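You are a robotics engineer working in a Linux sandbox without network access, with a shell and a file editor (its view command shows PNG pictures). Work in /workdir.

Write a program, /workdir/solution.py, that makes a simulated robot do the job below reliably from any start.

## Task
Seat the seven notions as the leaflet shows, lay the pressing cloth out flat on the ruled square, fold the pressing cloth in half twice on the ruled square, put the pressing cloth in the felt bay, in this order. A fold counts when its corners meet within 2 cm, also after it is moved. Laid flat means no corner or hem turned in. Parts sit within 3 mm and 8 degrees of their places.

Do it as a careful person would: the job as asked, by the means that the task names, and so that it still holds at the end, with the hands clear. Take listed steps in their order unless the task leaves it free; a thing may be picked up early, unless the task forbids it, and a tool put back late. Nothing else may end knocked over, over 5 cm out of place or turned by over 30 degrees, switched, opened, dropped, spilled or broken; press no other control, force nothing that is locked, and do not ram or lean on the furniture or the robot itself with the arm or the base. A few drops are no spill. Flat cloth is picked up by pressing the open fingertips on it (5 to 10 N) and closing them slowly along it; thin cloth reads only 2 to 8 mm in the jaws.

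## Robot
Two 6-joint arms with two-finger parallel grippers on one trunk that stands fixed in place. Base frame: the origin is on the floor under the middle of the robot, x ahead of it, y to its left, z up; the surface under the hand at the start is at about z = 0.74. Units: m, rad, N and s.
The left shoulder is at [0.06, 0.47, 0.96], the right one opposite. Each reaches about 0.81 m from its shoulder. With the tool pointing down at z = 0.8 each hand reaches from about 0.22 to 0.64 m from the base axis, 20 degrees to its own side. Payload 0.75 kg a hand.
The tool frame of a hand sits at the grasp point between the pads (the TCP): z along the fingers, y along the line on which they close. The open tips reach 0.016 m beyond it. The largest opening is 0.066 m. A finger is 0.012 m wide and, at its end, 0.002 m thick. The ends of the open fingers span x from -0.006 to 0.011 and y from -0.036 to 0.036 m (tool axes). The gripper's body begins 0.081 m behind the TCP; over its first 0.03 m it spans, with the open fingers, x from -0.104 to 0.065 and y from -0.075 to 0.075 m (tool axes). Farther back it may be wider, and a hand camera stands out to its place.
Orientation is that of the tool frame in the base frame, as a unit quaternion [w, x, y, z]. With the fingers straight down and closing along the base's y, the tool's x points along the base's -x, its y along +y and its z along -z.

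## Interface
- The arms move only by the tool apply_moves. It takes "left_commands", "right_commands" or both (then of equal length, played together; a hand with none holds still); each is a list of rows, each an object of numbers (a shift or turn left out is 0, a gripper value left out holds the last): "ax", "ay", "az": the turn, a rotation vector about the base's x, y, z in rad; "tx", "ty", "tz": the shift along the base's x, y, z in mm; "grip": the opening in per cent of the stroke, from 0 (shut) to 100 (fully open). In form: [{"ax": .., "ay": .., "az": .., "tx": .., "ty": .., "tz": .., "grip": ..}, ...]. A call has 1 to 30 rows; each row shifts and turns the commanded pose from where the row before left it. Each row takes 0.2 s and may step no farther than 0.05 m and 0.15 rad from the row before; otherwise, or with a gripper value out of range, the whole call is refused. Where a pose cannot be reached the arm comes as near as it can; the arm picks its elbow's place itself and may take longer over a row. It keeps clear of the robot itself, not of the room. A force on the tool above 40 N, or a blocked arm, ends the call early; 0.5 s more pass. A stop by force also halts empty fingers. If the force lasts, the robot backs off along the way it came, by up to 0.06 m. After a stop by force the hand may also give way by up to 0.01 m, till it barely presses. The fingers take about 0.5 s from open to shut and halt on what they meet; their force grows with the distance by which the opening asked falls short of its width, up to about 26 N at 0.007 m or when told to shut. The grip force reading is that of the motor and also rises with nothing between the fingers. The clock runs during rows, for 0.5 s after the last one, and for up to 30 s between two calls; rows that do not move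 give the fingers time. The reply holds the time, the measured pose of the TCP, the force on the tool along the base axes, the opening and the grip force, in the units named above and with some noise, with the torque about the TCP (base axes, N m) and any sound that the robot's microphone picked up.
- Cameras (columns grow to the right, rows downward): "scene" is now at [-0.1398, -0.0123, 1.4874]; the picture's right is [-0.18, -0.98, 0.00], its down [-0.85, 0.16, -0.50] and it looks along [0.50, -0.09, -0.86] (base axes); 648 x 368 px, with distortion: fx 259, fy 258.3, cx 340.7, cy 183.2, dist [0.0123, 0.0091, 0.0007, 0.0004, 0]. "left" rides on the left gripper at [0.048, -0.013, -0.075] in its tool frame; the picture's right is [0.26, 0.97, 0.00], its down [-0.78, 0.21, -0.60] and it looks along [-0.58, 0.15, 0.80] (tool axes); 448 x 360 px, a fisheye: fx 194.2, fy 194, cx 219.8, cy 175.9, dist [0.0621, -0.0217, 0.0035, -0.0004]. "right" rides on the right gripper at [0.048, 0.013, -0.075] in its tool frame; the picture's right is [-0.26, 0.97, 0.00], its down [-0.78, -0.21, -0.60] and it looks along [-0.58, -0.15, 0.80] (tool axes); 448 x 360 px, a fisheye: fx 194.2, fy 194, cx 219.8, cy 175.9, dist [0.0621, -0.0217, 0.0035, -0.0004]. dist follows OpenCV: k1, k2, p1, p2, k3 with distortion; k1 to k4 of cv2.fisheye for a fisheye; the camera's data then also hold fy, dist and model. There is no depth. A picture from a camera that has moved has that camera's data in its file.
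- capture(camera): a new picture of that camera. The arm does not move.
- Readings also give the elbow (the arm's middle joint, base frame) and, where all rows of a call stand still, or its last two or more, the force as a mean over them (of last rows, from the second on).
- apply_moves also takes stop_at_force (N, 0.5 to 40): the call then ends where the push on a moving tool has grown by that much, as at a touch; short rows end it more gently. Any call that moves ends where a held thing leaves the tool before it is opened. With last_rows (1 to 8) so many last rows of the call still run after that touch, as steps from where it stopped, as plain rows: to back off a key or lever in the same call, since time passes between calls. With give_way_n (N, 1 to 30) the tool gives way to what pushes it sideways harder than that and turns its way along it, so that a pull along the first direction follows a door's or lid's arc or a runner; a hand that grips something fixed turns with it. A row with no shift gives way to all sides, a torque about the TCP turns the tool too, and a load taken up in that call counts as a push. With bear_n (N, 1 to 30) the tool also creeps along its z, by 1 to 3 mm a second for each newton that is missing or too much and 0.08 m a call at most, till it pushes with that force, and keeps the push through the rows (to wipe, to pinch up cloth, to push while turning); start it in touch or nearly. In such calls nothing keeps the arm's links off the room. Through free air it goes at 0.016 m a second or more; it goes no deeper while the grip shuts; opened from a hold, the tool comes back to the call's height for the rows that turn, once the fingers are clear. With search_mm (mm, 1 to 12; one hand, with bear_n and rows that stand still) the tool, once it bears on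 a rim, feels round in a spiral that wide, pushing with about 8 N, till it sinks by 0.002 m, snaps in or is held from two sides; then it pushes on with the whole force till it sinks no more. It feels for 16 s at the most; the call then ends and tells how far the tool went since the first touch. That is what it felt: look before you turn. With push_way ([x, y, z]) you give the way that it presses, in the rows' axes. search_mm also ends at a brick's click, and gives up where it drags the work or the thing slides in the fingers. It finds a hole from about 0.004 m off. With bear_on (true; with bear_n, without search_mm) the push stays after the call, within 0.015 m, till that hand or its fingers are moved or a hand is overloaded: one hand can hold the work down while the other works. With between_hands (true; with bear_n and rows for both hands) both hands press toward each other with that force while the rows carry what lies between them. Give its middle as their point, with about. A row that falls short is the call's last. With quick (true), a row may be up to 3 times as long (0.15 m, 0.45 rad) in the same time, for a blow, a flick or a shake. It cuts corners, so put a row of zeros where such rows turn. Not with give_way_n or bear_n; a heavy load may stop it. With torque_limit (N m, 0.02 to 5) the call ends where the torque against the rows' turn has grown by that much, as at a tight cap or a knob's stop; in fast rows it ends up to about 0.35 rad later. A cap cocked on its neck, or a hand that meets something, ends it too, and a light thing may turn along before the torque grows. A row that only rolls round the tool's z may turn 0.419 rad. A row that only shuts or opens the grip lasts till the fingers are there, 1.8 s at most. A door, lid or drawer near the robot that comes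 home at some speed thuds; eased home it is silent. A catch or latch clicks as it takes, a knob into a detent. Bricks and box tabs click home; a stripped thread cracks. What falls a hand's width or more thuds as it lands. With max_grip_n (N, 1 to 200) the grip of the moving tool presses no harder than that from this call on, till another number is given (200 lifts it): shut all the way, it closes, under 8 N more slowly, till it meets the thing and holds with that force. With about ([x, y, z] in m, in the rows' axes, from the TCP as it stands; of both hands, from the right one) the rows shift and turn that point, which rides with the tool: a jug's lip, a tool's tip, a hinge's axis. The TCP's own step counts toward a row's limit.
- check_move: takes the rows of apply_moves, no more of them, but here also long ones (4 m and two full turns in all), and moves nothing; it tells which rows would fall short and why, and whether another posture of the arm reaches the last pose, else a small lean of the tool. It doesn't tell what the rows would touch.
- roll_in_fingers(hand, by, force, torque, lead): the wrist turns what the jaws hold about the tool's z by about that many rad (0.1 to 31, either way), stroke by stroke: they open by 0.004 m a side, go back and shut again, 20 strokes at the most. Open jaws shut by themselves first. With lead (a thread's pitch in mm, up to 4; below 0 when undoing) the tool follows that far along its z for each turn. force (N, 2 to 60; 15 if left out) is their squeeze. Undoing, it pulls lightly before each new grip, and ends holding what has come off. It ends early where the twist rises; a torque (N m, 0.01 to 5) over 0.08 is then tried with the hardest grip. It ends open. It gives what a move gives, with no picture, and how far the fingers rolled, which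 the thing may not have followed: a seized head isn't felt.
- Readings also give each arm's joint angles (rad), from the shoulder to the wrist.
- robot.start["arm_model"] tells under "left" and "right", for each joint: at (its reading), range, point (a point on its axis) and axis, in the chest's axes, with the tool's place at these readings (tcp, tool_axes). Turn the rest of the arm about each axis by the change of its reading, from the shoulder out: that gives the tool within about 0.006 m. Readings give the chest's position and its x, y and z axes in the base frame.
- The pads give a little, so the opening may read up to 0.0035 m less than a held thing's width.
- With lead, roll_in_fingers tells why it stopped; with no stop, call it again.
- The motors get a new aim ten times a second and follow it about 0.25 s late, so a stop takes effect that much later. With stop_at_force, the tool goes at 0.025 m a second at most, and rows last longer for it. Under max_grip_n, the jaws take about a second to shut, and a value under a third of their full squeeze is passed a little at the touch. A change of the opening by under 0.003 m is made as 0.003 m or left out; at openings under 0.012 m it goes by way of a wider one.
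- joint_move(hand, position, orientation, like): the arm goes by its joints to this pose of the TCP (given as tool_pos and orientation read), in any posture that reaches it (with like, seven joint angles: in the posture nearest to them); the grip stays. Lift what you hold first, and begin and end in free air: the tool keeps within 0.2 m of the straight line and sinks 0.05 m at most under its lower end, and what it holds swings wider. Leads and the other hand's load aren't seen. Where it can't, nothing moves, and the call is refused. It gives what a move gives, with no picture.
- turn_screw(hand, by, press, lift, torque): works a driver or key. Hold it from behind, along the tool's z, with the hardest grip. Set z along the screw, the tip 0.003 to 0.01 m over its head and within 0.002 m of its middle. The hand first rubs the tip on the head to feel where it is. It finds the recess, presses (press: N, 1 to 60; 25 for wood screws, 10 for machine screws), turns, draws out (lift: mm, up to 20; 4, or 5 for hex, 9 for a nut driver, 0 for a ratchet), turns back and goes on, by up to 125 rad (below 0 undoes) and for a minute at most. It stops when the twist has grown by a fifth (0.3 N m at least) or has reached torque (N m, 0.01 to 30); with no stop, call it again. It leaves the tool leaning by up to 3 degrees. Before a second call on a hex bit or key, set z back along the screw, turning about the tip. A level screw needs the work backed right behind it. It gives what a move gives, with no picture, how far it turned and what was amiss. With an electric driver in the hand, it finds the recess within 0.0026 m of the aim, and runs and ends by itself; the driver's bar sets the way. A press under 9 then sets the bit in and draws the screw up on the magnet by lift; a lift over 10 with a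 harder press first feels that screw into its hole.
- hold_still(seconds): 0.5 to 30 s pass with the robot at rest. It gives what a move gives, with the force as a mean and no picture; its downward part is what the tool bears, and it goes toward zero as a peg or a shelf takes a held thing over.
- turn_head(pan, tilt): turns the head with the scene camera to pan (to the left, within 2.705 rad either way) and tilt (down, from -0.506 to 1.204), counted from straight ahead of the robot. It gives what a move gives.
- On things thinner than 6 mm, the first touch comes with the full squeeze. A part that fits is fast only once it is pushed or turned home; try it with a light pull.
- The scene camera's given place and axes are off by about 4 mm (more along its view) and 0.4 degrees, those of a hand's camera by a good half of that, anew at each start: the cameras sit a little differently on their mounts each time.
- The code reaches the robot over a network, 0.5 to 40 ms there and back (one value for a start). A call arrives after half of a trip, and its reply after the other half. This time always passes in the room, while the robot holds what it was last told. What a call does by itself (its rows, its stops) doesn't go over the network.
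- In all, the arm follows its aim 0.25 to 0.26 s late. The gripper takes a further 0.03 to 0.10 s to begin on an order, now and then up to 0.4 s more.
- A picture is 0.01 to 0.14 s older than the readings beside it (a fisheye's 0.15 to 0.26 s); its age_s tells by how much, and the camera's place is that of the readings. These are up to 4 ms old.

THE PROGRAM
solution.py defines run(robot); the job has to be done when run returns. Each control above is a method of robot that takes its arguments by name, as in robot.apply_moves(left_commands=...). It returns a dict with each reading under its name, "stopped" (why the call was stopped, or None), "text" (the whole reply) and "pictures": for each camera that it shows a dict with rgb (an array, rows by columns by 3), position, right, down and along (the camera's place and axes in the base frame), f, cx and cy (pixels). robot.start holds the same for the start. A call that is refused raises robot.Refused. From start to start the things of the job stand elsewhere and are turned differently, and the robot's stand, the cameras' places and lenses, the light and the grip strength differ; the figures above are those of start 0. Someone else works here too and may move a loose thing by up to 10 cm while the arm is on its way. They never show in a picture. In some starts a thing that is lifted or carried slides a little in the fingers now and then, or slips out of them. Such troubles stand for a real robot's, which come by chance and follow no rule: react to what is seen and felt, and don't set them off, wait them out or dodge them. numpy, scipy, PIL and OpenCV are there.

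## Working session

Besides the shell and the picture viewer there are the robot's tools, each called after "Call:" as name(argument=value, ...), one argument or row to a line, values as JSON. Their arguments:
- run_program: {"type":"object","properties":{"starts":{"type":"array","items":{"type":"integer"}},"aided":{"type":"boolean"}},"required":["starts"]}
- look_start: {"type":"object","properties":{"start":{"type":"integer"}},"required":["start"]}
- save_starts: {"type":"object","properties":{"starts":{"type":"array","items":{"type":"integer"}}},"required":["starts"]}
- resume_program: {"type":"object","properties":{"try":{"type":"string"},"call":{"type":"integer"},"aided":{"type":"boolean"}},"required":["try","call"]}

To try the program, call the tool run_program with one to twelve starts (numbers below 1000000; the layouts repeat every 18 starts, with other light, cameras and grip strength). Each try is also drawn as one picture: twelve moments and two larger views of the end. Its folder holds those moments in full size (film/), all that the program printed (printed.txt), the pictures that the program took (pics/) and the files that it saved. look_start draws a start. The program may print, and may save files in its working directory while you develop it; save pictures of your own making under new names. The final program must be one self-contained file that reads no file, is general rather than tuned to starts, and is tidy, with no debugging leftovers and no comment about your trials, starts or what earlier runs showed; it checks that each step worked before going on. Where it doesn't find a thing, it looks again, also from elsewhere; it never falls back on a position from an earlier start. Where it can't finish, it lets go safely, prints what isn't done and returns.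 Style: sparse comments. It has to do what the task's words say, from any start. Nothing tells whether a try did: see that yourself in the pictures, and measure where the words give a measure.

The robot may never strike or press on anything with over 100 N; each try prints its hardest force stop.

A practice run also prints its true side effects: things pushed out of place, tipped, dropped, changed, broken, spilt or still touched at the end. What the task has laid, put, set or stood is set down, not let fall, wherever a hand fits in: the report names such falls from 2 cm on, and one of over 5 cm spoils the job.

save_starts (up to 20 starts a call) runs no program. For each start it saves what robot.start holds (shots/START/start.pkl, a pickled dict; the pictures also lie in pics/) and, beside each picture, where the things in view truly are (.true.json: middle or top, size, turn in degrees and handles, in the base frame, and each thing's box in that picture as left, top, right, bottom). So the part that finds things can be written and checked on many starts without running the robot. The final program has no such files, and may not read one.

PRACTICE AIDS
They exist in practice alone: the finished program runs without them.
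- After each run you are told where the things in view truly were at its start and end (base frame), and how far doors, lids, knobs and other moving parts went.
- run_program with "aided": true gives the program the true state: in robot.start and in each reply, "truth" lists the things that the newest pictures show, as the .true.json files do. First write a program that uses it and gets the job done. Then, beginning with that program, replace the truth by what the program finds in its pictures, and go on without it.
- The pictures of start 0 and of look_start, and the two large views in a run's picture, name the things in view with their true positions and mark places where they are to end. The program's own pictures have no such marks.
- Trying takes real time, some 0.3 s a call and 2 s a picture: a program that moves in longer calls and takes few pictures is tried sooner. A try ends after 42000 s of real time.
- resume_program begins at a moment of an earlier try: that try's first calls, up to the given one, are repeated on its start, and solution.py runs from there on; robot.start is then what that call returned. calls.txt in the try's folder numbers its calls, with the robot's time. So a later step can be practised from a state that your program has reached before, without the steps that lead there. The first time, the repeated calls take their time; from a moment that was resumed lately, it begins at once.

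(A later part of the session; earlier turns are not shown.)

```bash
cd /workdir && cat src/g_cloth.py
```

```text
INSET = 0.022
HALF_HOLD = 0.125


def surroundings(rig):
    leaflet = rig.mat * Pose([MAT[0] / 2, 0, 0], turn([0, 0.35, 0]))
    return [PLATFORM, Solid(leaflet, [0, -0.24, 0], [0.05, 0.26, 0.29])] + rig.fixtures


def touching(p, yaw, lean):
    """The pose in which both fingertips touch the level of p, on either side of it."""
    R = tool_axes(yaw, lean * heading(yaw)[:2])
    return Pose(p - R @ [0.001, 0, TIP] + UP * 0.005 * abs(np.sin(lean)), R)


def pinch_pose(arm, p, ridge, width, solids, stray=0.45):
    """The easiest pose that pinches up a ridge through p, with its cost; None if there is none."""
    ridge = arm.outward(p) + wrap(ridge - arm.outward(p), np.pi)
    options = sorted(((lean ** 2 + 3 * off ** 2 + 0.1 * (ridge + off - arm.outward(p)) ** 2, ridge + off, lean)
                      for off in np.linspace(-stray, stray, 7) for lean in np.radians(np.arange(-19, 39, 3.8))))
    for cost, yaw, lean in options:
        pose = touching(p, yaw, lean)
        if arm.reaches(pose) and clearance(pose, width, solids) > 0.005:
            pose.cost = cost
            return pose
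    return None


def corner_pose(arm, corner, solids):
    return pinch_pose(arm, at_height(corner.p + INSET * corner.inward, TABLE), bearing(corner.inward), 0.05, solids)


def holds_cloth(arm):
    return 0.0007 < arm.width < 0.012


def press(rig, poses, widths, load=6.5):
    above = {arm: pose.shifted(UP * 0.008) for arm, pose in poses.items()}
    rig.move({arm: [pose.shifted(UP * 0.03), pose] for arm, pose in above.items()}, 0.02, widths)
    rig.settle(above, 0.0015, 4)
    return rig.play({arm: [pose.shifted(UP * z) for z in (0.005, 0.002, 0, 0, 0)] for arm, pose in poses.items()},
                    loads=np.array([0, 0, 0, 0.5, 1]) * load)


def gather(rig, poses, width, load=6.5, pace=0.006):
    """Shuts the fingers along the cloth under pressure, which a stopped call takes off."""
    press(rig, poses, dict.fromkeys(poses, width), load)
    for _ in range(6):
        if rig.grip(dict.fromkeys(poses, 0.0), int(max(arm.width for arm in poses) / pace) + 1):
            return
        rig.play({arm: [arm.pose.shifted(UP * (pose.p[2] - arm.pose.p[2]))] * 2 for arm, pose in poses.items()}, loads=load)


def pinch(rig, poses, width, by=0.02):
    gather(rig, poses, width)
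    rig.move({arm: arm.pose.shifted(UP * by) for arm in poses}, 0.008)
    return all(holds_cloth(arm) for arm in poses)


def survey(rig):
    rig.park(*rig.arms)
    rig.pause()
    return ClothMap(rig.scene(), rig.mat)


def hover(rig, poses, width=OPENING):
    """Takes the hands to where their cameras have these poses' fingertips in clear view."""
    routes = {}
    for arm, pose in poses.items():
        spot = pose.shifted(UP * 0.075)
        routes[arm] = [arm.pose.shifted(UP * np.clip(0.86 - arm.pose.p[2], 0, 0.2)), spot.shifted(UP * 0.05), spot]
    rig.move(routes, 0.035, dict.fromkeys(poses, width))


def corner_near(rig, arm, p, within=0.03):
    corners = ClothMap(look_on_mat(rig, arm), rig.mat, 0.001).corners(p, within)
    return corners[0] if corners else None


def fingertip(arm, p, yaw=None):
    """The pose in which the shut fingers end at p."""
    lean = arm.lean_to_reach(p + UP * TIP) - np.clip((0.26 - p[0]) / 0.04, 0, 1) * np.array([0.25, 0])
    R = tool_axes(arm.outward(p) if yaw is None else yaw, lean)
    return Pose(p - R @ [0.001, 0, TIP] + UP * 0.005 * np.sin(length(lean)), R)


def can_touch(arm, p):
    return length(arm.lean_to_reach(p + UP * TIP)) < 0.6 and p[0] > 0.21


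def put_finger(rig, arm, p, load=6.0):
    pose = fingertip(arm, p)
    rig.go(arm, [arm.pose.shifted(UP * np.clip(0.84 - arm.pose.p[2], 0, 0.2)), pose.shifted(UP * 0.08),
                 pose.shifted(UP * 0.03)], width=0.0, within=0.003)
    return rig.play({arm: [pose.shifted(UP * z) for z in (0.022, 0.012, 0.005, 0.001, 0, 0)]},
                    loads=np.array([0, 0, 0, 0, 0.5, 1]) * load)


def stroke(rig, arm, route, load=6.0, step=0.012):
    points = np.concatenate([np.linspace(a, b, int(length(b - a) / step) + 2)[1:] for a, b in zip(route, route[1:])])
    poses = [fingertip(arm, p) for p in itertools.takewhile(lambda p: can_touch(arm, p), points)]
    return bool(poses) and rig.play({arm: poses}, loads=load)


def lift(rig, *arms, by=0.05):
    rig.move({arm: arm.pose.shifted(UP * by) for arm in arms}, 0.02)


def slide(rig, route):
    """Draws the cloth along under a fingertip, with the arm that gets farthest and pulls rather than pushes."""
    def ease(arm):
        points = np.linspace(route[0], route[-1], 12)
        reached = len(list(itertools.takewhile(lambda p: can_touch(arm, p), points)))
        return reached - length(arm.lean_to_reach(route[-1] + UP * TIP))

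    arm = max(rig.arms, key=ease)
    if can_touch(arm, route[0]):
        rig.make_way(arm)
        if put_finger(rig, arm, route[0]):
            stroke(rig, arm, route)
        lift(rig, arm)


def shift_cloth(rig, local, shift):
    """Slides the cloth, known by points on it in the mat's frame, by its leading side."""
    across = np.abs((local - local.mean(0)) @ [shift[1], -shift[0]]) / length(shift)
    depth = local @ unit(shift)
    lane = across < max(0.03, across.min() + 0.01)
    start = local[lane & (depth > depth[lane].max() - 0.025)].mean(0) - 0.008 * unit(shift)
    end = np.clip(start + shift, [-0.17, 2 * rig.cloth_y - 0.17], [0.16, 0.2])
    gate = [[0.09, 0.15]] if start[1] > 0.22 else []
    slide(rig, [rig.mat([x, y, 0]) for x, y in [start] + gate + [end]])


def bring_onto_mat(rig, middle, within):
    for _ in range(8):
        cloth = survey(rig)
        checks = find_checks(cloth.view, rig.mat)
        if checks is not None:
            local = rig.mat.local(checks)[:, :2]
            shift = np.add(middle, [0, rig.cloth_y]) - (local.min(0) + local.max(0)) / 2
            if length(shift) < within:
                return cloth
            shift_cloth(rig, local, shift * (1 + 0.015 / length(shift)))
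    raise Failed("the cloth could not be brought onto the ruled square")


def held_at(rig, x, z, inward, half=HALF_HOLD):
    """Both hands with a hem, x ahead of the middle of the ruled square and z above it.

    inward is the angle from the x axis at which the diagonals run into the cloth from the held corners.
    """
    poses = {}
    for arm in rig.arms:
        p = rig.mat([x, rig.cloth_y + arm.side * half, z])
        lean = arm.lean_to_reach(p + UP * 0.01, REACH + 0.005)
        lean = lean if length(lean) > 0.25 else 0.25 * heading(arm.outward(p))[:2]
        yaw = arm.outward(p) + np.clip(wrap(arm.twist - arm.side * inward - arm.outward(p)), -1.6, 1.6)
        R = tool_axes(yaw, lean)
        poses[arm] = Pose(p - R @ [0, 0, TIP - 0.004], R)
    return poses


def carry_hem(rig, stations, step=0.018):
    stations = [held_at(rig, *station) for station in stations]
    return rig.move({arm: [station[arm] for station in stations] for arm in rig.arms}, step)


def choose_pair(rig, corners):
    """Two neighbouring corners for the left and right hand, and the shift that brings both within reach."""
    solids, options = surroundings(rig), []
    shifts = sorted(lattice(*[np.arange(-0.09, 0.091, 0.03)] * 2, [0]), key=length)
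    for pair in itertools.permutations(corners[:4], 2):
        a, b = pair
        if length(a.p - b.p) > CLOTH + 0.015 or a.p[1] < b.p[1] - 0.04:
            continue
        for shift in shifts:
            moved = [Corner(corner.p + shift, corner.hems) for corner in pair]
            if length(shift) and any((np.abs(rig.mat.local(c.p)[:2]) > MAT / 2 - 0.02).any() for c in moved):
                continue
            poses = [corner_pose(arm, corner, solids) for arm, corner in zip(rig.arms, moved)]
            if None not in poses:
                cost = a.misfit + b.misfit + poses[0].cost + poses[1].cost + 0.7 * (not a.next_to(b)) + 6 * length(shift)
                options.append((cost, a, b, shift))
                break
    return min(options, key=lambda option: option[0])[1:] if options else None


def take_corner(rig, arm, corner, solids):
    for _ in range(4):
        pose = corner_pose(arm, corner, solids) or arm.over(at_height(corner.p, TABLE + TIP))
        hover(rig, {arm: pose})
        seen = corner_near(rig, arm, corner.p, 0.09)
        if seen is None:
            return False
        moved, corner = length(seen.p - corner.p), seen
        pose = corner_pose(arm, corner, solids)
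        if moved > 0.035:
            continue
        if pose is None:
            return False
        if pinch(rig, {arm: pose}, 0.05):
            arm.twist = yaw_and_lean(pose.R)[0] - bearing(corner.inward)
            return True
    return False


def take_two_corners(rig, a, b):
    """Takes the corners one after the other; the first is lifted aside to make room for the other hand."""
    orders = []
    for (first, own), (second, other) in itertools.permutations(zip(rig.arms, (a, b))):
        aside = other.p + 0.235 * unit(unit(own.p - other.p) + [0, 1.2 * first.side, 0])
        if length(a.p - b.p) > 0.235 and a.p[1] - b.p[1] > 0.19:
            aside = own.p
        orders.append((length(aside - rig.mat.p), first, own, aside, second, other))
    _, first, own, aside, second, other = min(orders, key=lambda order: order[0])
    if not take_corner(rig, first, own, surroundings(rig)):
        return False
    if aside is not own.p:
        yaw = yaw_and_lean(first.pose.R)[0]
        rig.move({first: [first.over(p + UP * 0.06, yaw) for p in (own.p, aside)]}, 0.015)
    return take_corner(rig, second, other, surroundings(rig) + hand_solids(first.pose)) and holds_cloth(first)


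def lay_out(rig, way):
    inward = np.pi / 2 + way * np.pi / 4
    x = np.clip(rig.mat.local((rig.left.pose.p + rig.right.pose.p) / 2)[0], -0.1, 0.05)
    if not carry_hem(rig, [(x, 0.12, inward, 0.12), (x, 0.31, inward), (-way * 0.19, 0.30, inward)]):
        return False
    rig.pause(1.0)
    path = [(-0.19, 0.27), (-0.1, 0.225), (0.0, 0.14), (0.1, 0.03), (0.135, 0.01)]
    return carry_hem(rig, [(way * x, z, inward) for x, z in path], 0.014)


def draw_along(rig, paths):
    """Presses shut fingertips on the cloth and takes it along these paths."""
    starts = {arm: path[0] for arm, path in paths.items()}
    hover(rig, starts, 0.0)
    done = press(rig, starts, dict.fromkeys(starts, 0.0)) and rig.play(paths, loads=6.0)
    lift(rig, *paths)
    return done


def cloth_place(rig):
    """Where the spread cloth is to lie: on the ruled square, with its corners in reach."""
    return rig.mat * flat_pose(max(0.412 - rig.mat.p[0], -0.012), rig.cloth_y, 0, 0)


def square_up(rig, corners):
    """Draws the spread cloth to its place by the two corners that lead."""
    place = cloth_place(rig)
    shifts = place(CLOTH / 2 * np.array([[-1, 1, 0], [-1, -1, 0], [1, -1, 0], [1, 1, 0]])) - [c.p for c in corners]
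    shifts[:, 1:] = shifts[:, 1].mean(), 0
    paths = {}
    for arm, near, far in zip(rig.arms, (0, 1), (3, 2)):
        lead = far if shifts[near, 0] > 0 else near
        spot, shift = corners[lead].p + 0.05 * corners[lead].inward, shifts[near] * 1.1
        paths[arm] = [fingertip(arm, spot + shift * t) for t in np.linspace(0, 1, 8)]
    return draw_along(rig, paths)
```

```bash
cd /workdir && cat common.py && cat e45.py && cat x.sh p.sh v2.sh build.py && cat devhook.py
```

```text
import sys
_scene=Rig.scene; _lom=look_on_mat
def _tag(): 
    f=sys._getframe(2)
    return f.f_code.co_name+'<'+f.f_back.f_code.co_name
def _s(rig):
    v=_scene(rig); keep('scene '+_tag(),v); return v
Rig.scene=_s
def look_on_mat(rig,arm):
    v=_lom(rig,arm); keep(arm.name[0].upper()+' '+_tag(),v,sure=v.sure); return v
def DEV(tag,cams=''):
    keep(tag,_scene(RIG)); t=SPY.truth.get('pressing cloth')
    for a in RIG.arms:
        if a.name[0] in cams: keep(a.name[0].upper()+' '+tag,RIG.look(a))
    if t: print(SPY.n,tag,(1e3*(np.array(t['own_corners'])-SPY.truth['ruled square']['top'])).round().astype(int).tolist(),t['lies_open'],t['top_z'],[a.width for a in RIG.arms])
def resume(robot):
    rig=Rig(robot); restore(rig,STATE); _scene(rig)
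    return rig,rig.left,rig.right
def begin(robot):
    rig=Rig(robot); L,R=rig.arms
    rig.park(L,R); calibrate_scene(rig); calibrate_arm(rig,R); rig.park(R); calibrate_arm(rig,L); mark(rig,'calibrated')
    return rig,L,R
def run(robot): devrun(robot,body)
_pinch=pinch; PICS=False
def pinch(rig,poses,*a,**k):
    r=_pinch(rig,poses,*a,**k)
    for arm,pose in poses.items():
        y,l=yaw_and_lean(pose.R)
        print(SPY.n,'pinch',arm.name,(1e3*rig.mat.local(pose([0,0,TIP]))).round(),'yaw',round(np.degrees(y)),'lean',round(np.degrees(length(l))),'drift',(1e3*(arm.pose.p-pose.p)).round(),'w',arm.width,r)
        if PICS: keep(arm.name[0].upper()+' pinched',rig.look(arm))
    return r
def tip_pose(arm,p,yaw=None,margin=0.0):
    lean=arm.lean_to_reach(p+UP*TIP,REACH-margin)
    R=tool_axes(arm.outward(p) if yaw is None else yaw,lean)
    return Pose(p-R@[0.001,0,TIP]+UP*0.005*np.sin(length(lean)),R)
def put(rig,arm,pose,load,width=0.0):
    rig.move({arm:[arm.pose.shifted(UP*np.clip(0.82-arm.pose.p[2],0,1)),pose.shifted(UP*0.06),pose.shifted(UP*0.025)]},0.03,{arm:width})
    rig.settle({arm:pose.shifted(UP*0.025)},0.002,3)
    rig.play({arm:[pose.shifted(UP*z) for z in (0.018,0.01,0.004,0.001,0,0)]},loads=np.array([0,0,0,0,0.5,1])*load)
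def closeup(rig,arm,p,tag):
    pose=arm.over(at_height(p,0.82)-0.02*heading(arm.outward(p)))
    rig.go(arm,[arm.pose.shifted(UP*np.clip(0.82-arm.pose.p[2],0,1)),pose],width=OPENING,within=0.01); v=look_on_mat(rig,arm); LOG[-1]['tag']=tag; LOG[-1]['spot']=p
    t=SPY.truth['pressing cloth']; C=(1e3*(np.array(t['own_corners'])-SPY.truth['ruled square']['top'])).round().astype(int)
    print(SPY.n,tag,C[np.argmin(length(C-1e3*rig.mat.local(p)))].tolist(),t['lies_open'])
def wipe(rig,arm,a,b,load,width=0.0,yaw=None):
    put(rig,arm,tip_pose(arm,a,yaw),load,width)
    n=int(length(b-a)/0.006)
    ok=rig.play({arm:[tip_pose(arm,p,yaw) for p in np.linspace(a,b,n)]},loads=load)
    rig.move({arm:arm.pose.shifted(UP*0.05)},0.02)
def flick(rig,arm,a,out,yaw,load=4):
    put(rig,arm,tip_pose(arm,a,yaw),load,0.014)
    w=np.linspace(0.014,0.066,12)
    rig.play({arm:[tip_pose(arm,a+out*(x-0.014)/2,yaw) for x in w]},{arm:w},loads=load)
    rig.move({arm:arm.pose.shifted(UP*0.05)},0.02)
def own(rig,i=None):
    C=np.array(SPY.truth['pressing cloth']['own_corners'])-SPY.truth['ruled square']['top']+rig.mat.p
    return C if i is None else C[i]
def sides(rig):
    C=own(rig); return (1e3*length((C-np.roll(C,-1,0))[:,:2])).round().tolist()
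WATCH=set()
def watch(name,cams=''):
    f=globals()[name]
    def g(*a,**k):
        r=f(*a,**k); DEV('mid '+name,cams)
        print('      tips',[(1e3*RIG.mat.local(tip_of(x))).round().astype(int).tolist() for x in RIG.arms]); return r
    globals()[name]=g
_tip=ClothMap.tip
def loud_tips():
    def t(s,c,w):
        r=_tip(s,c,w)
        if s.view.fisheye: print('   tip',None if r is None else (1e3*s.mat.local(r)[:2]).round().tolist(),s.view.sure)
        return r
    ClothMap.tip=t
def gaps(rig):
    C=own(rig); print('gaps',{f'{i}{j}':(round(1e3*length((C[i]-C[j])[:2])),round(1e3*length(C[i]-C[j]))) for i,j in itertools.combinations(range(4),2) if length(C[i]-C[j])<0.12})
def mm(p): return (1e3*RIG.mat.local(p)).round().astype(int).tolist()
def loud_loads():
    f=Rig.play
    def g(s,paths,grips=None,loads=0.0,**k):
        r=f(s,paths,grips,loads,**k)
        if np.any(loads):
            print('   load',[(a.name[0],mm(P[0]([0,0,TIP])),mm(P[-1]([0,0,TIP])),(1e3*(tip_of(a)-P[-1]([0,0,TIP]))).round(1).tolist(),a.force.tolist()) for a,P in paths.items()])
        return r
    Rig.play=g
def watchm(cls,name,cams=''):
    f=getattr(cls,name)
    def g(*a,**k):
        r=f(*a,**k); DEV('mid '+name,cams)
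        print('      tips',[mm(tip_of(x)) for x in RIG.arms],r); return r
    setattr(cls,name,g)
_sq=ClothMap.square_corner
def loud_square():
    def t(s,*a):
        r=_sq(s,*a)
        if s.view.fisheye: print('   square',mm(a[0].p)[:2],None if r is None else (mm(r.p)[:2],mm(r.tip)[:2]),s.view.sure)
        return r
    ClothMap.square_corner=t
def loud_crease(rig,c,tag):
    print('  ',tag,[mm(p)[:2] for p in c.ends.values()],[(int(np.degrees(yaw_and_lean(p.R)[0])),int(np.degrees(length(yaw_and_lean(p.R)[1])))) for p in c.poses.values()])
    hover(rig,c.poses); [look_on_mat(rig,a) for a in rig.arms]
    c.take(); DEV('shut'); c.hang(); DEV('hanging'); keep('held',rig.look(rig.right)); c.lay(); rig.park(*rig.arms); DEV('laid'); gaps(rig); mark(rig,tag)
P0=dict(P); P.update(width=0.042,load=8,pace=0.006); P.update(Q)
def body(robot):
    rig,L,R=resume(robot); m=rig.mat
    if FIRST:
        DEV('start'); C=own(rig); C=C[np.argsort([(bearing(p-C.mean(0))-np.pi/2)%(2*np.pi) for p in C])]
        loud_crease(rig,Crease(rig,(C[0]+C[3])/2,(C[1]+C[2])/2,-1,m([-0.125,0,0])),'fold 1')
        turn_strip(rig,survey(rig).sheet(),m([0.012,0.08,0])); rig.park(L,R); mark(rig,'turned')
    P.update(P0); P.update(Q2); c=survey(rig).sheet(); DEV("strip"); C=own(rig); C=C[np.argsort(C[:,0])]; A,B=C[2:].mean(0),C[:2].mean(0)
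    b=at_height((A+B)/2,TABLE); n=np.cross(UP,unit(at_height(A-B,0))); a=b+n*(((c[0].p+c[3].p)/2-b)@n)
    loud_crease(rig,Crease(rig,a,b,WAY,m([-0.125 if WAY<0 else 0.12,0,0])),'fold 2')
    closeup(rig,R,own(rig).mean(0)-[0.0,-0.03,0],'held folded')
#!/bin/bash
cd /workdir; cat common.py $1 > e.py; python3 build.py e.py $2
#!/bin/bash
# p.sh eN.py RUN 'params'
cd /workdir; (echo "$3"; cat $1) > ep.py; ./x.sh ep.py $2
#!/bin/bash
# v2.sh RUN scene-slice hand-tags
cd /workdir; python3 zs.py $1 ${2:-:} 5; cp view/a.png view/b.png; python3 hw.py $1 ${3:-held}; python3 - <<'P'
import cv2, numpy as np
a,b=cv2.imread('/workdir/view/a.png'),cv2.imread('/workdir/view/b.png')
b=cv2.resize(b,None,fx=0.63,fy=0.63,interpolation=cv2.INTER_AREA); w=max(a.shape[1],b.shape[1])
cv2.imwrite('/workdir/view/a.png',np.vstack([cv2.copyMakeBorder(x,0,0,0,w-x.shape[1],0) for x in (b,a)]))
P
import sys, glob, pickle
src="\n\n".join(open(f).read() for f in sorted(glob.glob('/workdir/src/*.py')))
if len(sys.argv)>1:
    src+="\n\n"+open('/workdir/devhook.py').read()+"\n\n"
    if len(sys.argv)>2:
        S=pickle.load(open(glob.glob(f'/workdir/runs/{sys.argv[2]}*/log.pkl')[0],'rb'))[1]
        src+="STATE="+repr(S[max(S)])+"\n"
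    src+=open(sys.argv[1]).read()
open('/workdir/solution.py','w').write(src)
compile(src,'solution','exec')
import pickle, traceback, time
np.set_printoptions(precision=4,suppress=True,linewidth=170)
LOG=[]; RIG=None
_init=Rig.__init__
def _spy_init(s,r):
    global RIG
    _init(s,r); RIG=s
Rig.__init__=_spy_init
class Spy:
    def __init__(s,r): s.r=r; s.start=r.start; s.Refused=r.Refused; s.n=0; s.truth={}; s.note(r.start); s.clock=0
    def note(s,rep):
        for t in rep.get('truth',None) or []: s.truth[t['name']]=t
    def __getattr__(s,k):
        f=getattr(s.r,k)
        def g(**kw):
            rep=f(**kw); s.n+=1; s.note(rep); s.clock=rep.get('clock',s.clock)
            if k!='check_move' and (rep['stopped'] or 'out of reach' in rep['text']):
                print('   [call',s.n,'stop]',rep['stopped'],[l[:150] for l in rep['text'].split('\n') if 'out of reach' in l])
            if 'sound' in rep['text'] or 'heard' in rep['text']: print('   [call',s.n,']',[l[:150] for l in rep['text'].split('\n') if 'sound' in l or 'heard' in l])
            return rep
        return g
def keep(tag,view,**extra):
    v=copy.copy(view); d=dict(tag=tag,scale=0.85,mat=None if RIG is None or RIG.mat is None else (RIG.mat.p,RIG.mat.R),call=SPY.n,jpg=cv2.imencode('.png',np.clip(v.rgb*0.85,0,255).round().astype(np.uint8))[1].tobytes(),p=v.pose.p,R=v.pose.R,focal=v.focal,centre=v.centre,dist=v.dist,fisheye=v.fisheye,truth=copy.deepcopy(SPY.truth),**extra)
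    if hasattr(v,'mount'): d['mount']=(v.mount.p,v.mount.R); d['opening']=v.opening
    LOG.append(d)
def state(rig):
    return dict(mat=(rig.mat.p.tolist(),rig.mat.R.tolist()),fix=(rig.scene_fix.p.tolist(),rig.scene_fix.R.tolist()),gains={k:v.tolist() for k,v in rig.gains.items()},arms=[(a.errors.tolist(),a.doubt.tolist(),a.mount_error.tolist()) for a in rig.arms])
def restore(rig,s):
    rig.mat=Pose(*s['mat']); rig.scene_fix=Pose(*s['fix']); rig.gains.update({k:np.array(v) for k,v in s.get('gains',{}).items()})
    for a,(e,d,m) in zip(rig.arms,s['arms']): a.errors=np.array(e); a.doubt=np.array(d); a.mount_error=np.array(m); a.pose=a.true(a.q)
STATES={}
def mark(rig,tag):
    STATES[SPY.n]=state(rig); print('== call',SPY.n,'t',SPY.clock,tag)
BRIEF=[]
def devrun(robot,body):
    global SPY
    import io, contextlib
    SPY=Spy(robot); out=io.StringIO()
    with contextlib.redirect_stdout(out):
        try: body(SPY)
        except Failed as e: print(traceback.format_exc()[-1500:]); BRIEF.append('FAILED '+str(e))
        except Exception: print(traceback.format_exc()[-2500:]); BRIEF.append(traceback.format_exc()[-700:])
    pickle.dump((LOG,STATES),open('log.pkl','wb')); open('log.txt','w').write(out.getvalue())
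    print('\n'.join(BRIEF) if BRIEF else out.getvalue())
```

```bash
cd /workdir && cat e17.py && echo ------- && cat e18.py && echo ------- && cat e19.py && echo ------- && cat e47.py && echo ---- && cat old/h_fold_classic.py && ls old
```

```text
def body(robot):
    rig,L,R=begin(robot) if 'STATE' not in globals() else resume(robot)
    cloth=bring_onto_mat(rig,[-0.025,-0.02],0.025); mark(rig,'slid')
    for k in range(3):
        C=cloth.corners(); print([(c.blue,round(float(c.misfit),2),(1e3*rig.mat.local(c.p)[:2]).round().tolist()) for c in C])
        a,b,shift=choose_pair(rig,C); print(shift)
        if not length(shift): break
        shift_cloth(rig,rig.mat.local(cloth.plan.points[cloth.mask])[:,:2],shift[:2]*1.3); cloth=survey(rig)
    ok=take_two_corners(rig,a,b); print('took',ok); mark(rig,'took')
    if ok: lay_out(rig,1 if np.cross(b.p - a.p, a.inward + b.inward)[2] < 0 else -1)
    rig.let_go(rig.arms,0.03); rig.park(L,R); DEV('laid'); print(sides(rig)); mark(rig,'laid')
-------
def body(robot):
    rig,L,R=resume(robot); m=rig.mat
    closeup(rig,L,own(rig,0),'before'); closeup(rig,L,m([-0.13,0.13,0]),'before'); closeup(rig,R,own(rig,3),'before')
    put_finger(rig,R,m([0.06,-0.06,0]))
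    c=m([-0.143,0.143,0]); inward=unit([1,-1,0])
    a=c+0.075*inward+UP*0.004; b=c+0.008*inward+UP*0.003
    pose=fingertip(L,a); rig.go(L,[pose.shifted(UP*0.06),pose.shifted(UP*0.02),pose],0.02,width=0.013,within=0.001)
    stroke(rig,L,[a,b],0,0.005); DEV('mid')
    rig.play({L:[fingertip(L,at_height(b,TABLE))]*4},loads=np.array([2,5,6,6])); DEV('mid')
    lift(rig,L,R); closeup(rig,L,c,'swept')
    rig.park(L,R); DEV('laid'); print(sides(rig)); mark(rig,'swept')
    P={a:at_height(own(rig,i),TABLE)+np.array([-0.02,-a.side*0.008,0]) for a,i in ((L,0),(R,3))}
    for a in rig.arms: put_finger(rig,a,P[a])
    DEV('mid')
    rig.play({a:[fingertip(a,P[a]+t*np.array([-0.008,a.side*0.014,0])) for t in np.linspace(0.2,1,5)] for a in rig.arms},loads=6); DEV('mid')
    lift(rig,L,R); closeup(rig,L,own(rig,0),'spread');  closeup(rig,R,own(rig,3),'spread')
    rig.park(L,R); DEV('laid'); print(sides(rig)); mark(rig,'spread')
-------
def turn_out(rig,arm,hinge,inward,size):
    r=max(0.65*size,0.012)
    route=[hinge+inward*(1.3*size+0.012)+UP*0.004]+[hinge+r*np.cos(a)*inward+UP*max(0.004,0.85*r*np.sin(a)) for a in np.radians([20,60,90,120,150])]
    end=hinge-inward*(r+0.002)
    pose=fingertip(arm,route[0]); rig.go(arm,[arm.pose.shifted(UP * np.clip(0.84 - arm.pose.p[2], 0, 0.2)),pose.shifted(UP*0.06),pose.shifted(UP*0.02),pose],0.025,width=0.013,within=0.001)
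    stroke(rig,arm,route+[end+UP*0.002],0,0.005)
    rig.play({arm:[fingertip(arm,end)]*4},loads=np.array([2,5,6,6])); DEV('mid')
def body(robot):
    rig,L,R=resume(robot); m=rig.mat
    C=survey(rig).sheet(); print([round(1e3*c.short) for c in C])
    put_finger(rig,R,m([0.06,-0.06,0]))
    closeup(rig,L,C[0].p,'before'); c=ClothMap(look_on_mat(rig,L),m,0.001).square_corner(C[0]); print(c.short)
    turn_out(rig,L,c.p+c.short*c.inward,c.inward,c.short)
    lift(rig,L,R); closeup(rig,L,c.p,'swept'); c=ClothMap(look_on_mat(rig,L),m,0.001).square_corner(C[0]); print(c.short)
    C=survey(rig).sheet(); print([round(1e3*c.short) for c in C]); DEV('laid'); print(sides(rig)); mark(rig,'flat')
    fold(rig,C)
def fold(rig,C,bite=0.03,side=0.012):
    L,R=rig.arms; m=rig.mat
    near={L:C[0],R:C[1]}; far={L:C[3],R:C[2]}
    poses={}; start={}; end={}
    for a in rig.arms:
        c=near[a]; along=c.hems[1] if a is L else c.hems[0]; hem=c.hems[0] if a is L else c.hems[1]
        start[a]=c.p+along*(bite-0.02)+hem*side
        poses[a]=pinch_pose(a,start[a],bearing(hem),0.04,surroundings(rig),0.15)
        end[a]=far[a].p-along*(bite-0.01)+hem*side
    hover(rig,poses); print(pinch(rig,poses,0.04)); DEV('mid')
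    for a in rig.arms: keep('held',rig.look(a))
    def at(a,t,z):
        p=at_height(start[a]+(end[a]-start[a])*t,TABLE+z); R_=tool_axes(yaw_and_lean(poses[a].R)[0],a.lean_to_reach(p+UP*0.012,REACH+0.005))
        return Pose(p-R_@[0,0,TIP],R_)
    for st in ([(0.15,0.055),(0.45,0.11),(0.55,0.11)],[(0.8,0.055)],[(1,0.015),(1,0.008)]):
        rig.move({a:[at(a,*s) for s in st] for a in rig.arms},0.012); DEV('mid')
    rig.let_go(rig.arms,0.04); DEV('mid'); lift(rig,L,R)
    closeup(rig,L,far[L].p,'folded'); closeup(rig,R,far[R].p,'folded')
    rig.park(L,R); DEV('laid'); mark(rig,'folded')
-------
def body(robot):
    rig,L,R=resume(robot); m=rig.mat
    c=survey(rig).sheet()[0]; tip=at_height(own(rig,1),TABLE); inw=c.inward; yaw=bearing(inw)+np.pi/2
    def at(d,z,lean=0.0):
        Rr=tool_axes(yaw,lean*inw[:2]); return Pose(tip+inw*d+UP*z-Rr@[0,0,TIP],Rr)
    hover(rig,{L:at(DEEP-0.016,0)},0.032); look_on_mat(rig,L)
    press(rig,{L:at(DEEP-0.016,0)},{L:0.032},2.0); keep('held open',rig.look(L))
    rig.play({L:[at(DEEP-w/2,0) for w in np.linspace(0.032,0,7)]},{L:np.linspace(0.032,0,7)},loads=0); rig.grip({L:0.0}); keep('held shut',rig.look(L)); DEV('shut')
    rig.move({L:[at(DEEP+0.01,0.025,0.2),at(DEEP+0.04,0.035,LEAN),at(DEEP+FAR,HIGH,LEAN)]},0.01); keep('held over',rig.look(L)); DEV('over')
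    rig.move({L:[at(DEEP+0.04,0.04,LEAN),at(DEEP+0.005,0.035,0.6)]},0.01); keep('held back',rig.look(L)); DEV('back')
    rig.let_go([L],0.03); lift(rig,L); closeup(rig,L,own(rig,1),'held after')
    rig.park(L); DEV('dressed'); mark(rig,'dressed')
----
SHORT = 0.002
DROP = 0.02
RL = 0.3
PEEL = (0.8, 0.5, -0.02)


def apart(poses, width=0.0):
    a, b = poses.values()
    return min(clearance(a, width, hand_solids(b)), clearance(b, width, hand_solids(a)))


def tips_at(points, yaws):
    """Poses with the fingertips at these points that lean just enough to reach them and to keep the hands apart."""
    for extra in np.arange(0, 0.7, 0.04):
        poses = {}
        for arm, p in points.items():
            x, y = arm.lean_to_reach(p + UP * 0.012, REACH + 0.005)
            y = -arm.side * max(-arm.side * y, extra if arm.side > 0 else extra / 2)
            R = tool_axes(yaws[arm], [x - 0.25 * np.clip((0.27 - p[0]) / 0.04, 0, 1), y])
            poses[arm] = Pose(p - R @ [0, 0, TIP], R)
        if apart(poses, 0.02) > 0.018:
            break
    return poses


def tip_of(arm):
    return arm.pose([0, 0, TIP])


def fold_axes(arm, corner):
    """At a near corner: the way along the side hem and the way along the near hem."""
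    return corner.hems[::-arm.side]


def closer_look(rig, arm, corner, within=0.04):
    return corner.moved_to(ClothMap(look_on_mat(rig, arm), rig.mat, 0.001).tip(corner, within))


class Grip:
    """How a hand takes a near corner to a far one.

    Its middle is depth from the near hem and inset from the side; its jaws are skewed against the hem;
    it ends short of the far hem.
    """

    def __init__(self, arm, near, far, depth, inset, skew, opening, short, reverse=False):
        self.arm, self.near, self.far, self.reverse = arm, near, far, reverse
        self.depth, self.inset, self.skew, self.opening, self.short = depth, inset, skew, opening, short
        self.ahead, self.across = near.hems[::-arm.side]

    def closing(self, part=0.0):
        return turn(UP * self.arm.side * self.skew * (1 - 2 * np.clip(part, 0, 1))) @ self.ahead

    def facing(self):
        return -1 if self.reverse else 1

    def yaw(self, part=0.0):
        return bearing(self.closing(part)) - self.arm.side * self.facing() * np.pi / 2

    def place(self, part=0.0):
        start = self.near.p + self.depth * self.ahead + self.inset * self.across
        end = self.far.p + np.array([self.inset, self.short]) @ self.far.hems[::-self.arm.side]
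        return start + (end - start) * part

    def pose(self, least_lean=0.0):
        for lean in np.arange(least_lean, 0.72, 0.03):
            pose = touching(self.place(), self.yaw(), self.facing() * lean)
            if self.arm.reaches(pose):
                break
        return pose

    def aim(self, rig):
        hover(rig, {self.arm: self.pose()})
        seen = ClothMap(look_on_mat(rig, self.arm), rig.mat, 0.001).square_corner(self.near, 0.012)
        if seen is not None and length(seen.p - self.near.p) < 0.02:
            self.near = Corner(seen.p, self.near.hems)


class Fold:
    """Takes the near hem in both hands and lays it on the far one."""

    def __init__(self, rig, corners, left, right):
        self.rig = rig
        self.grips = [Grip(rig.left, corners[0], corners[3], *left), Grip(rig.right, corners[1], corners[2], *right)]

    def at(self, part, height, opening=0.0):
        return tips_at({grip.arm: grip.place(part) + UP * height + grip.closing(part) * opening / 2 for grip in self.grips},
                       {grip.arm: grip.yaw(part) for grip in self.grips})

    def carry(self, *stations):
        poses = [self.at(*station) for station in stations]
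        return self.rig.move({arm: [station[arm] for station in poses] for arm in self.rig.arms}, 0.012)

    def peel(self):
        """The left hand curls the hem up against the right one's pressing finger, so that all layers stand in its jaws."""
        left, pinning = self.rig.left, self.grips[1]
        pin = tip_of(pinning.arm) + pinning.closing() * pinning.opening / 2
        span, (yaw, lean), route = tip_of(left) - pin, yaw_and_lean(left.pose.R), []
        for t in (0.3, 0.65, 1):
            rise_by, R = PEEL[1] * np.sqrt(t), tool_axes(yaw, lean + ([0, -0.6] - lean) * t)
            p = pin + length(span) * (1 + PEEL[2] * t) * (np.cos(rise_by) * heading(bearing(span) - PEEL[0] * t) + UP * np.sin(rise_by))
            route.append(Pose(p - R @ [0, 0, TIP], R))
        self.rig.move({left: route}, 0.009)

    def take(self, layered):
        rig = self.rig
        for grip in self.grips:
            arm = grip.arm
            grip.aim(rig)
            if not press(rig, {arm: grip.pose()}, {arm: grip.opening}):
                return False
            if layered and arm is rig.right:
                self.peel()
            shut_slowly(rig, arm)
            if layered and arm is rig.left:
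                R = tool_axes(grip.yaw(0.25), [0, -0.55])
                rig.move({arm: Pose(grip.place() + UP * 0.012 - R @ [0, 0, TIP], R)}, 0.009)
        if not all(holds_cloth(arm) for arm in rig.arms):
            return False
        self.carry((0.22, 0.07), (0.45, 0.115))
        rig.pause()
        cloth = ClothMap(rig.scene(), rig.mat)
        for grip in self.grips:
            grip.far = grip.far.moved_to(cloth.tip(grip.far, 0.045))
        spots = [grip.near.p + 0.02 * grip.near.inward for grip in self.grips]
        left_behind = sample(cloth.mask.astype(np.float32), cloth.plan.index(spots)).max() > 0.5
        return all(holds_cloth(arm) for arm in rig.arms) and not left_behind

    def put_back(self):
        if max(tip_of(arm)[2] for arm in self.rig.arms) > TABLE + 0.02:
            self.carry((0.1, 0.04), (0, 0.012), (-0.05, 0.01))
        self.rig.let_go(self.rig.arms, 0.03)
        lift(self.rig, *self.rig.arms)

    def lay(self):
        rig = self.rig
        self.carry((0.55, 0.115), (0.72, 0.08))
        for grip in self.grips:
            grip.far = closer_look(rig, grip.arm, grip.far, 0.045)
        self.carry((0.88, 0.05), (1, DROP + 0.008), (1, DROP))
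        rig.settle(self.at(1, DROP), 0.0015, 3)
        held = all(holds_cloth(arm) for arm in rig.arms)
        widths = np.array([0.006, 0.012, 0.018, 0.024, 0.024])
        poses = [self.at(1, DROP, width) for width in widths]
        rig.play({arm: [station[arm] for station in poses] for arm in rig.arms}, dict.fromkeys(rig.arms, widths))
        rig.let_go(rig.arms, 0.024)
        lift(rig, *rig.arms)
        return held


def fold_in_half(rig, tries, layered):
    for left, right in tries:
        corners = survey(rig).sheet()
        if corners is None:
            return False
        fold = Fold(rig, corners, left, right)
        if fold.take(layered):
            return fold.lay()
        fold.put_back()
    return False


def turn_strip(rig, corners, goal):
    """Turns the once folded cloth a quarter turn under two fingertips, so that its fold lies on the left."""
    centre = np.mean([corner.p for corner in corners], 0)
    angle = wrap(bearing(rig.mat.R[:, 0]) - bearing(corners[0].p + corners[3].p - corners[1].p - corners[2].p))
    paths = {}
    for arm, corner, middle in zip(rig.arms, corners, (0.6, 0.2)):
        spot = corner.p + np.array([0.04, 0.035]) @ fold_axes(arm, corner)
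        paths[arm] = [fingertip(arm, centre + (goal - centre) * min(1, 1.6 * t) + turn(UP * angle * t) @ (spot - centre) * (1 + 0.02 * min(1, 4 * t)),
                                arm.outward(spot) + angle * (t - middle)) for t in np.linspace(0, 1, 28)]
    return draw_along(rig, paths)
f_notions_081.py
h_fold_classic.py
```

View /workdir/start0/pics/000_scene.png

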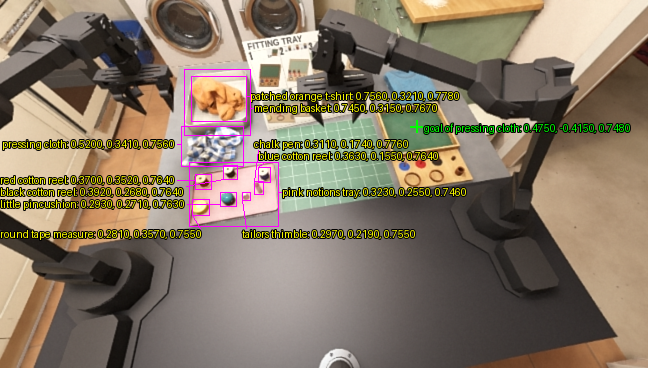

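```bash
cd /workdir && cat runs/088*/printed.txt | head -40; ls runs/088*; cat zs.py hw.py; ./v2.sh 088 : held
```

```text
2 start [[147, 139, 6], [-144, 151, 1], [-154, -140, 1], [142, -152, 1]] 0.97 0.747 [0.066, 0.0]
   fold 1 [[0, 129], [-5, -130]] [(-91, 16), (88, 5)]
15 shut [[136, 147, 4], [-126, 149, 2], [-135, -148, 1], [128, -153, 1]] 0.9 0.758 [0.0014, 0.0017]
18 hanging [[194, 144, 33], [141, 135, 35], [157, -151, 19], [157, -151, 25]] 0.15 0.913 [0.0014, 0.0017]
26 laid [[12, 150, 6], [4, 147, 1], [0, -149, 1], [4, -149, 1]] 0.52 0.754 [0.0299, 0.0303]
gaps {'01': (9, 10), '23': (4, 4)}
== call 26 t 441.4 fold 1
== call 36 t 466.7 turned
39 strip [[170, 6, 6], [167, 16, 1], [-128, 7, 1], [-127, 3, 1]] 0.51 0.754 [0.0, 0.0]
   fold 2 [[17, 141], [20, 24]] [(-88, 26), (91, 26)]
52 shut [[139, 11, 4], [151, 33, 1], [-107, 16, 1], [-101, 12, 1]] 0.42 0.766 [0.0024, 0.0031]
55 hanging [[184, -2, 35], [161, 19, 22], [155, 19, 10], [155, 19, 22]] 0.1 0.908 [0.0024, 0.0031]
63 laid [[-8, -13, 4], [1, 10, 1], [6, 17, 1], [-16, 7, 1]] 0.27 0.772 [0.0303, 0.0299]
gaps {'01': (25, 25), '02': (33, 33), '03': (22, 22), '12': (9, 9), '13': (17, 17), '23': (24, 24)}
== call 63 t 510.8 fold 2
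67 held folded [6, 17, 1] 0.27

calls.txt
film
film.png
log.pkl
log.txt
pics
printed.txt
solution.py
from dev import *
# zoomed scene views: zs.py RUNS [slice] [cols]
V=[v for r in sys.argv[1].split(',') for v in views(r) if not v.fisheye and not v.tag.startswith('scene')]
if len(sys.argv)>2: V=eval('V['+sys.argv[2]+']')
ims=[]
for v in V:
    t=v.truth['pressing cloth']; off=v.mat.p-v.truth['ruled square']['top']
    uv=v.project(np.array(t['own_corners'])+off); c=((uv.max(0)+uv.min(0))/2).astype(int); r=int(max(60,np.ptp(uv,axis=0).max()/2+15))
    o=np.maximum(c-r,0); S=460/(2*r); im=big(v.rgb[o[1]:o[1]+2*r,o[0]:o[0]+2*r],S)
    dots(im,uv-o,S,r=2.5)
    ims.append(label(im,f'{v.call} {v.tag} {t["lies_open"]}'))
show('a',montage(ims,int(sys.argv[3]) if len(sys.argv)>3 else 4,1.0))
from dev import *
V=[v for r in sys.argv[1].split(',') for v in views(r) if v.fisheye and v.tag.startswith(tuple(sys.argv[2].split(',')))]
if len(sys.argv)>3: V=eval('V['+sys.argv[3]+']')
show('a',montage([label(big(upright(v)[120:,90:370],1.3),f'{v.call} {v.tag}') for v in V],4,1.0))
```

View /workdir/view/a.png

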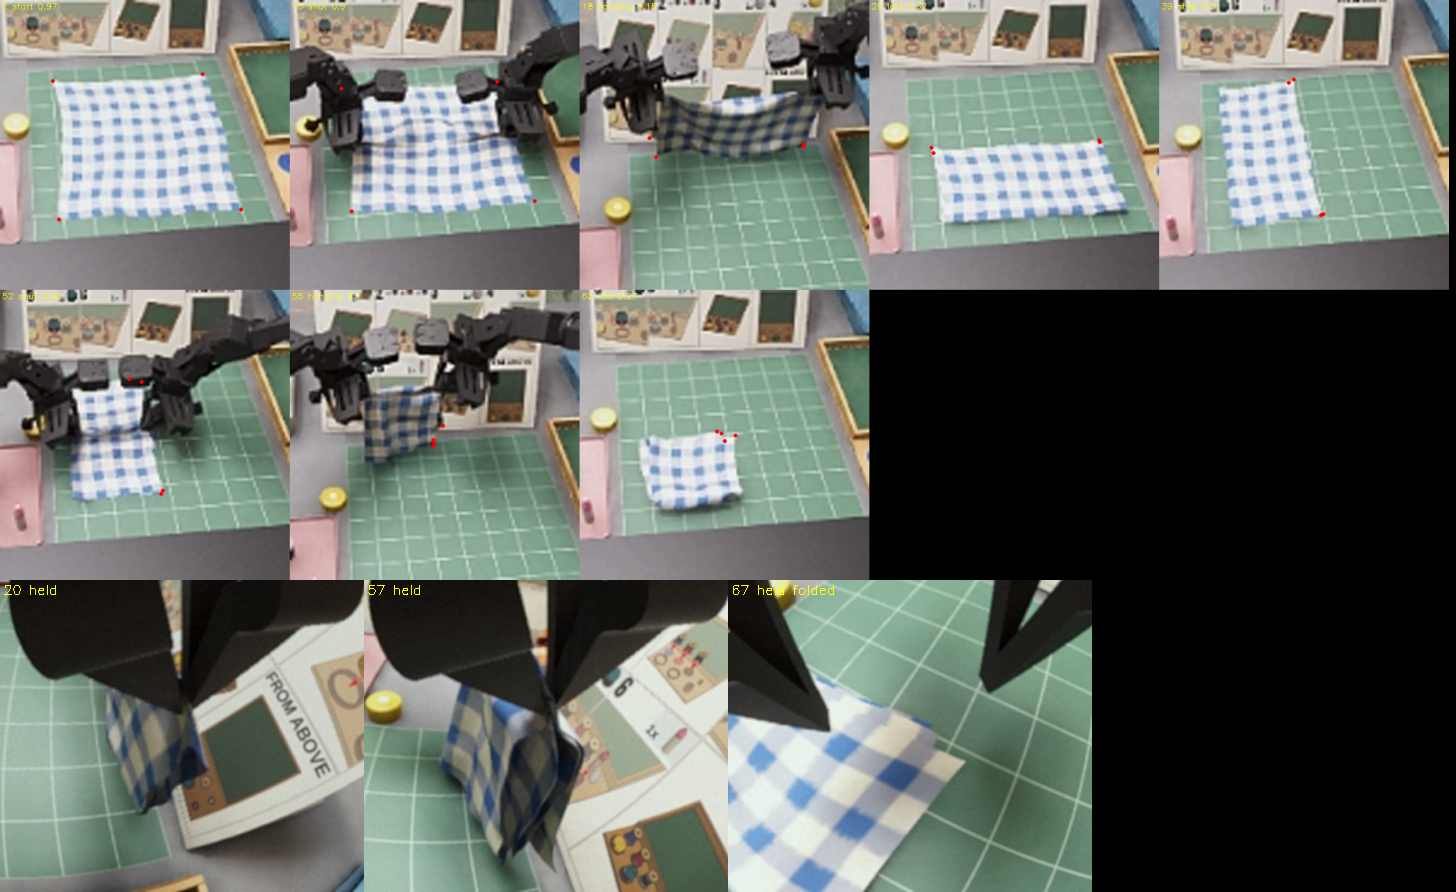

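```bash
cd /workdir && cat > e51.py <<'EOF'
def body(robot):
    rig,L,R=resume(robot); m=rig.mat
    P.update(Q); c=survey(rig).sheet(); DEV("strip"); C=own(rig); C=C[np.argsort(C[:,0])]; A,B=C[2:].mean(0),C[:2].mean(0)
    b=at_height((A+B)/2,TABLE); n=np.cross(UP,unit(at_height(A-B,0))); a=b+n*(((c[0].p+c[3].p)/2-b)@n)
    c=Crease(rig,a,b,-1,m([-0.125,0,0]))
    hover(rig,c.poses); [look_on_mat(rig,a) for a in rig.arms]
    press(rig,c.poses,dict.fromkeys(c.poses,P['width']),P['load']); DEV('pressed')
    for wl,wr,rows in SEQ:
        for _ in range(3):
            if rig.grip({a:w for a,w in ((L,wl),(R,wr)) if w is not None},rows): break
            rig.play({arm:[arm.pose.shifted(UP*(pose.p[2]-arm.pose.p[2]))]*2 for arm,pose in c.poses.items()},loads=P['load'])
        DEV('grip'); keep('held',rig.look(R))
    c.hang(); DEV('hanging'); keep('held',rig.look(R)); c.lay(); rig.park(*rig.arms); DEV('laid'); gaps(rig); mark(rig,'fold 2')
    closeup(rig,R,own(rig).mean(0)-[0.0,-0.03,0],'held folded')
EOF
./p.sh e51.py 088 'Q={};SEQ=[(0,0,2),(0.06,0.06,8),(0,0,2)]'
```

```text
(no output)
```

Call:
resume_program(
  try="088_start3",
  call=284,
  aided=true,
)

```text
start 3: the program ran to its end; ended at 527 s after 42 calls; force stops 0; side effects: none; picture: runs/089_start3/film.png
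truly, at the start (base frame, m): blue cotton reel middle [0.334, 0.115, 0.764], turned -46.0 degrees; red cotton reel middle [0.315, 0.236, 0.764], turned -20.0 degrees; black cotton reel middle [0.345, 0.179, 0.764], turned -22.0 degrees; tailors thimble middle [0.392, 0.263, 0.755], turned -48.0 degrees; round tape measure middle [0.455, 0.065, 0.751], turned -150.0 degrees; little pincushion middle [0.266, 0.125, 0.763], turned 104.0 degrees; chalk pen middle [0.252, 0.062, 0.776], turned -48.0 degrees; pressing cloth middle [0.52, 0.241, 0.756], its own corners [[0.473, 0.346, 0.741], [0.46, 0.2, 0.74], [0.578, 0.187, 0.741], [0.589, 0.336, 0.741]], 30% lying open; ruled square top [0.4, -0.18, 0.74], turned -90.0 degrees; felt bay top [0.475, -0.515, 0.748], turned -90.0 degrees; pink notions tray middle [0.312, 0.165, 0.746], turned -90.0 degrees; leaflet middle [0.701, -0.163, 0.873], turned -93.0 degrees; wooden fitting tray middle [0.41, -0.515, 0.758], turned -90.0 degrees
truly, at the end (base frame, m): blue cotton reel middle [0.334, 0.115, 0.764], turned -46.0 degrees; red cotton reel middle [0.315, 0.236, 0.764], turned -20.0 degrees; black cotton reel middle [0.345, 0.179, 0.764], turned -22.0 degrees; tailors thimble middle [0.392, 0.263, 0.755], turned -48.0 degrees; round tape measure middle [0.44, 0.035, 0.751], turned 168.0 degrees; little pincushion middle [0.266, 0.125, 0.763], turned 104.0 degrees; chalk pen middle [0.252, 0.062, 0.776], turned -48.0 degrees; pressing cloth middle [0.324, -0.103, 0.745], its own corners [[0.391, -0.191, 0.745], [0.406, -0.162, 0.741], [0.397, -0.166, 0.741], [0.376, -0.181, 0.742]], 27% lying open; ruled square top [0.4, -0.18, 0.74], turned -90.0 degrees; felt bay top [0.475, -0.515, 0.748], turned -90.0 degrees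; leaflet middle [0.701, -0.163, 0.873], turned -93.0 degrees; pink notions tray middle [0.312, 0.165, 0.746], turned -90.0 degrees; wooden fitting tray middle [0.41, -0.515, 0.758], turned -90.0 degrees
4 strip [[170, 6, 6], [167, 16, 1], [-128, 7, 1], [-127, 3, 1]] 0.51 0.754 [0.0, 0.0]
16 pressed [[170, 6, 6], [167, 16, 1], [-128, 7, 1], [-127, 4, 1]] 0.51 0.754 [0.066, 0.066]
18 grip [[136, 0, 3], [151, 26, 1], [-98, 3, 1], [-91, -1, 1]] 0.43 0.765 [0.0048, 0.0034]
22 grip [[160, 4, 5], [171, 27, 1], [-120, 1, 1], [-114, -3, 1]] 0.5 0.757 [0.0592, 0.0595]
26 grip [[139, 3, 3], [154, 30, 1], [-101, 3, 1], [-93, 0, 1]] 0.43 0.768 [0.0068, 0.0065]
31 hanging [[176, -6, 31], [160, 25, 13], [157, 13, 15], [161, 1, 34]] 0.08 0.909 [0.0024, 0.0031]
   [call 34 stop] None ["left hand out of reach, approached as far as the arm can: row 30 (row 30: the arm would meet the robot's body; short by 0.005 m and 0.0 rad)"]
   [call 36 stop] None ["left hand out of reach, approached as far as the arm can: row 1 (row 1: the arm would meet the robot's body; short by 0.009 m and 0.0 rad)"]
38 laid [[-9, -11, 5], [6, 18, 1], [-3, 14, 1], [-24, -1, 2]] 0.27 0.77 [0.0296, 0.0303]
gaps {'01': (33, 33), '02': (26, 26), '03': (18, 18), '12': (10, 10), '13': (36, 36), '23': (26, 26)}
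== call 38 t 521.3 fold 2
42 held folded [-3, 14, 1] 0.27
```

```bash
cd /workdir && for r in runs/0[5-7]*; do g=$(grep -h "^gaps" $r/printed.txt | tail -2 | tr '\n' ' ' | cut -c1-230); [ -n "$g" ] && echo "$(basename $r) $(grep -c 'class Crease' $r/solution.py) $g"; done
```

```text
050_start3 0 gaps {} gaps {} 
052_start3 0 gaps {'01': (16, 16), '23': (28, 39)} gaps {'01': (16, 17), '23': (4, 6)} 
053_start3 0 gaps {'01': (17, 17), '23': (5, 6)} 
055_start3 0 gaps {'01': (12, 12), '02': (39, 41), '03': (49, 49), '12': (31, 34), '13': (40, 41), '23': (10, 14)} 
059_start3 0 gaps {'01': (15, 15), '02': (9, 21), '03': (24, 27), '12': (12, 22), '13': (12, 17), '23': (23, 24)} 
060_start3 0 gaps {'01': (13, 13), '02': (4, 34), '03': (44, 52), '12': (9, 33), '13': (35, 43), '23': (40, 41)} 
061_start3 0 gaps {'01': (7, 7), '23': (57, 57)} 
062_start3 0 gaps {'01': (16, 16), '23': (6, 6)} 
064_start3 0 gaps {'01': (58, 58), '02': (69, 69), '03': (62, 62), '12': (29, 29), '13': (88, 88), '23': (74, 74)} 
066_start3 0 gaps {'01': (17, 17), '02': (27, 28), '03': (23, 24), '12': (34, 34), '13': (25, 25), '23': (10, 10)} 
067_start3 0 gaps {'01': (17, 17), '02': (18, 18), '03': (56, 56), '12': (11, 11), '13': (54, 54), '23': (44, 44)} 
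069_start3 1 gaps {'01': (29, 31), '23': (11, 11)} gaps {'01': (89, 89), '03': (83, 83), '12': (86, 86), '13': (102, 102)} 
073_start3 1 gaps {'01': (14, 15), '02': (13, 13), '03': (27, 28), '12': (13, 15), '13': (31, 31), '23': (18, 20)} 
074_start3 1 gaps {'01': (29, 29), '02': (54, 54), '03': (32, 32), '12': (83, 83), '13': (61, 61), '23': (31, 32)} 
076_start3 1 gaps {'01': (23, 23), '23': (21, 21)} gaps {'01': (9, 10), '02': (11, 11), '03': (40, 40), '12': (3, 3), '13': (31, 31), '23': (29, 29)} 
077_start3 1 gaps {'01': (30, 31), '23': (5, 5)} gaps {'02': (98, 98), '03': (31, 32), '12': (69, 69), '23': (67, 67)} 
```

```bash
cd /workdir && ./v2.sh 089 : held
```

```text
(no output)
```

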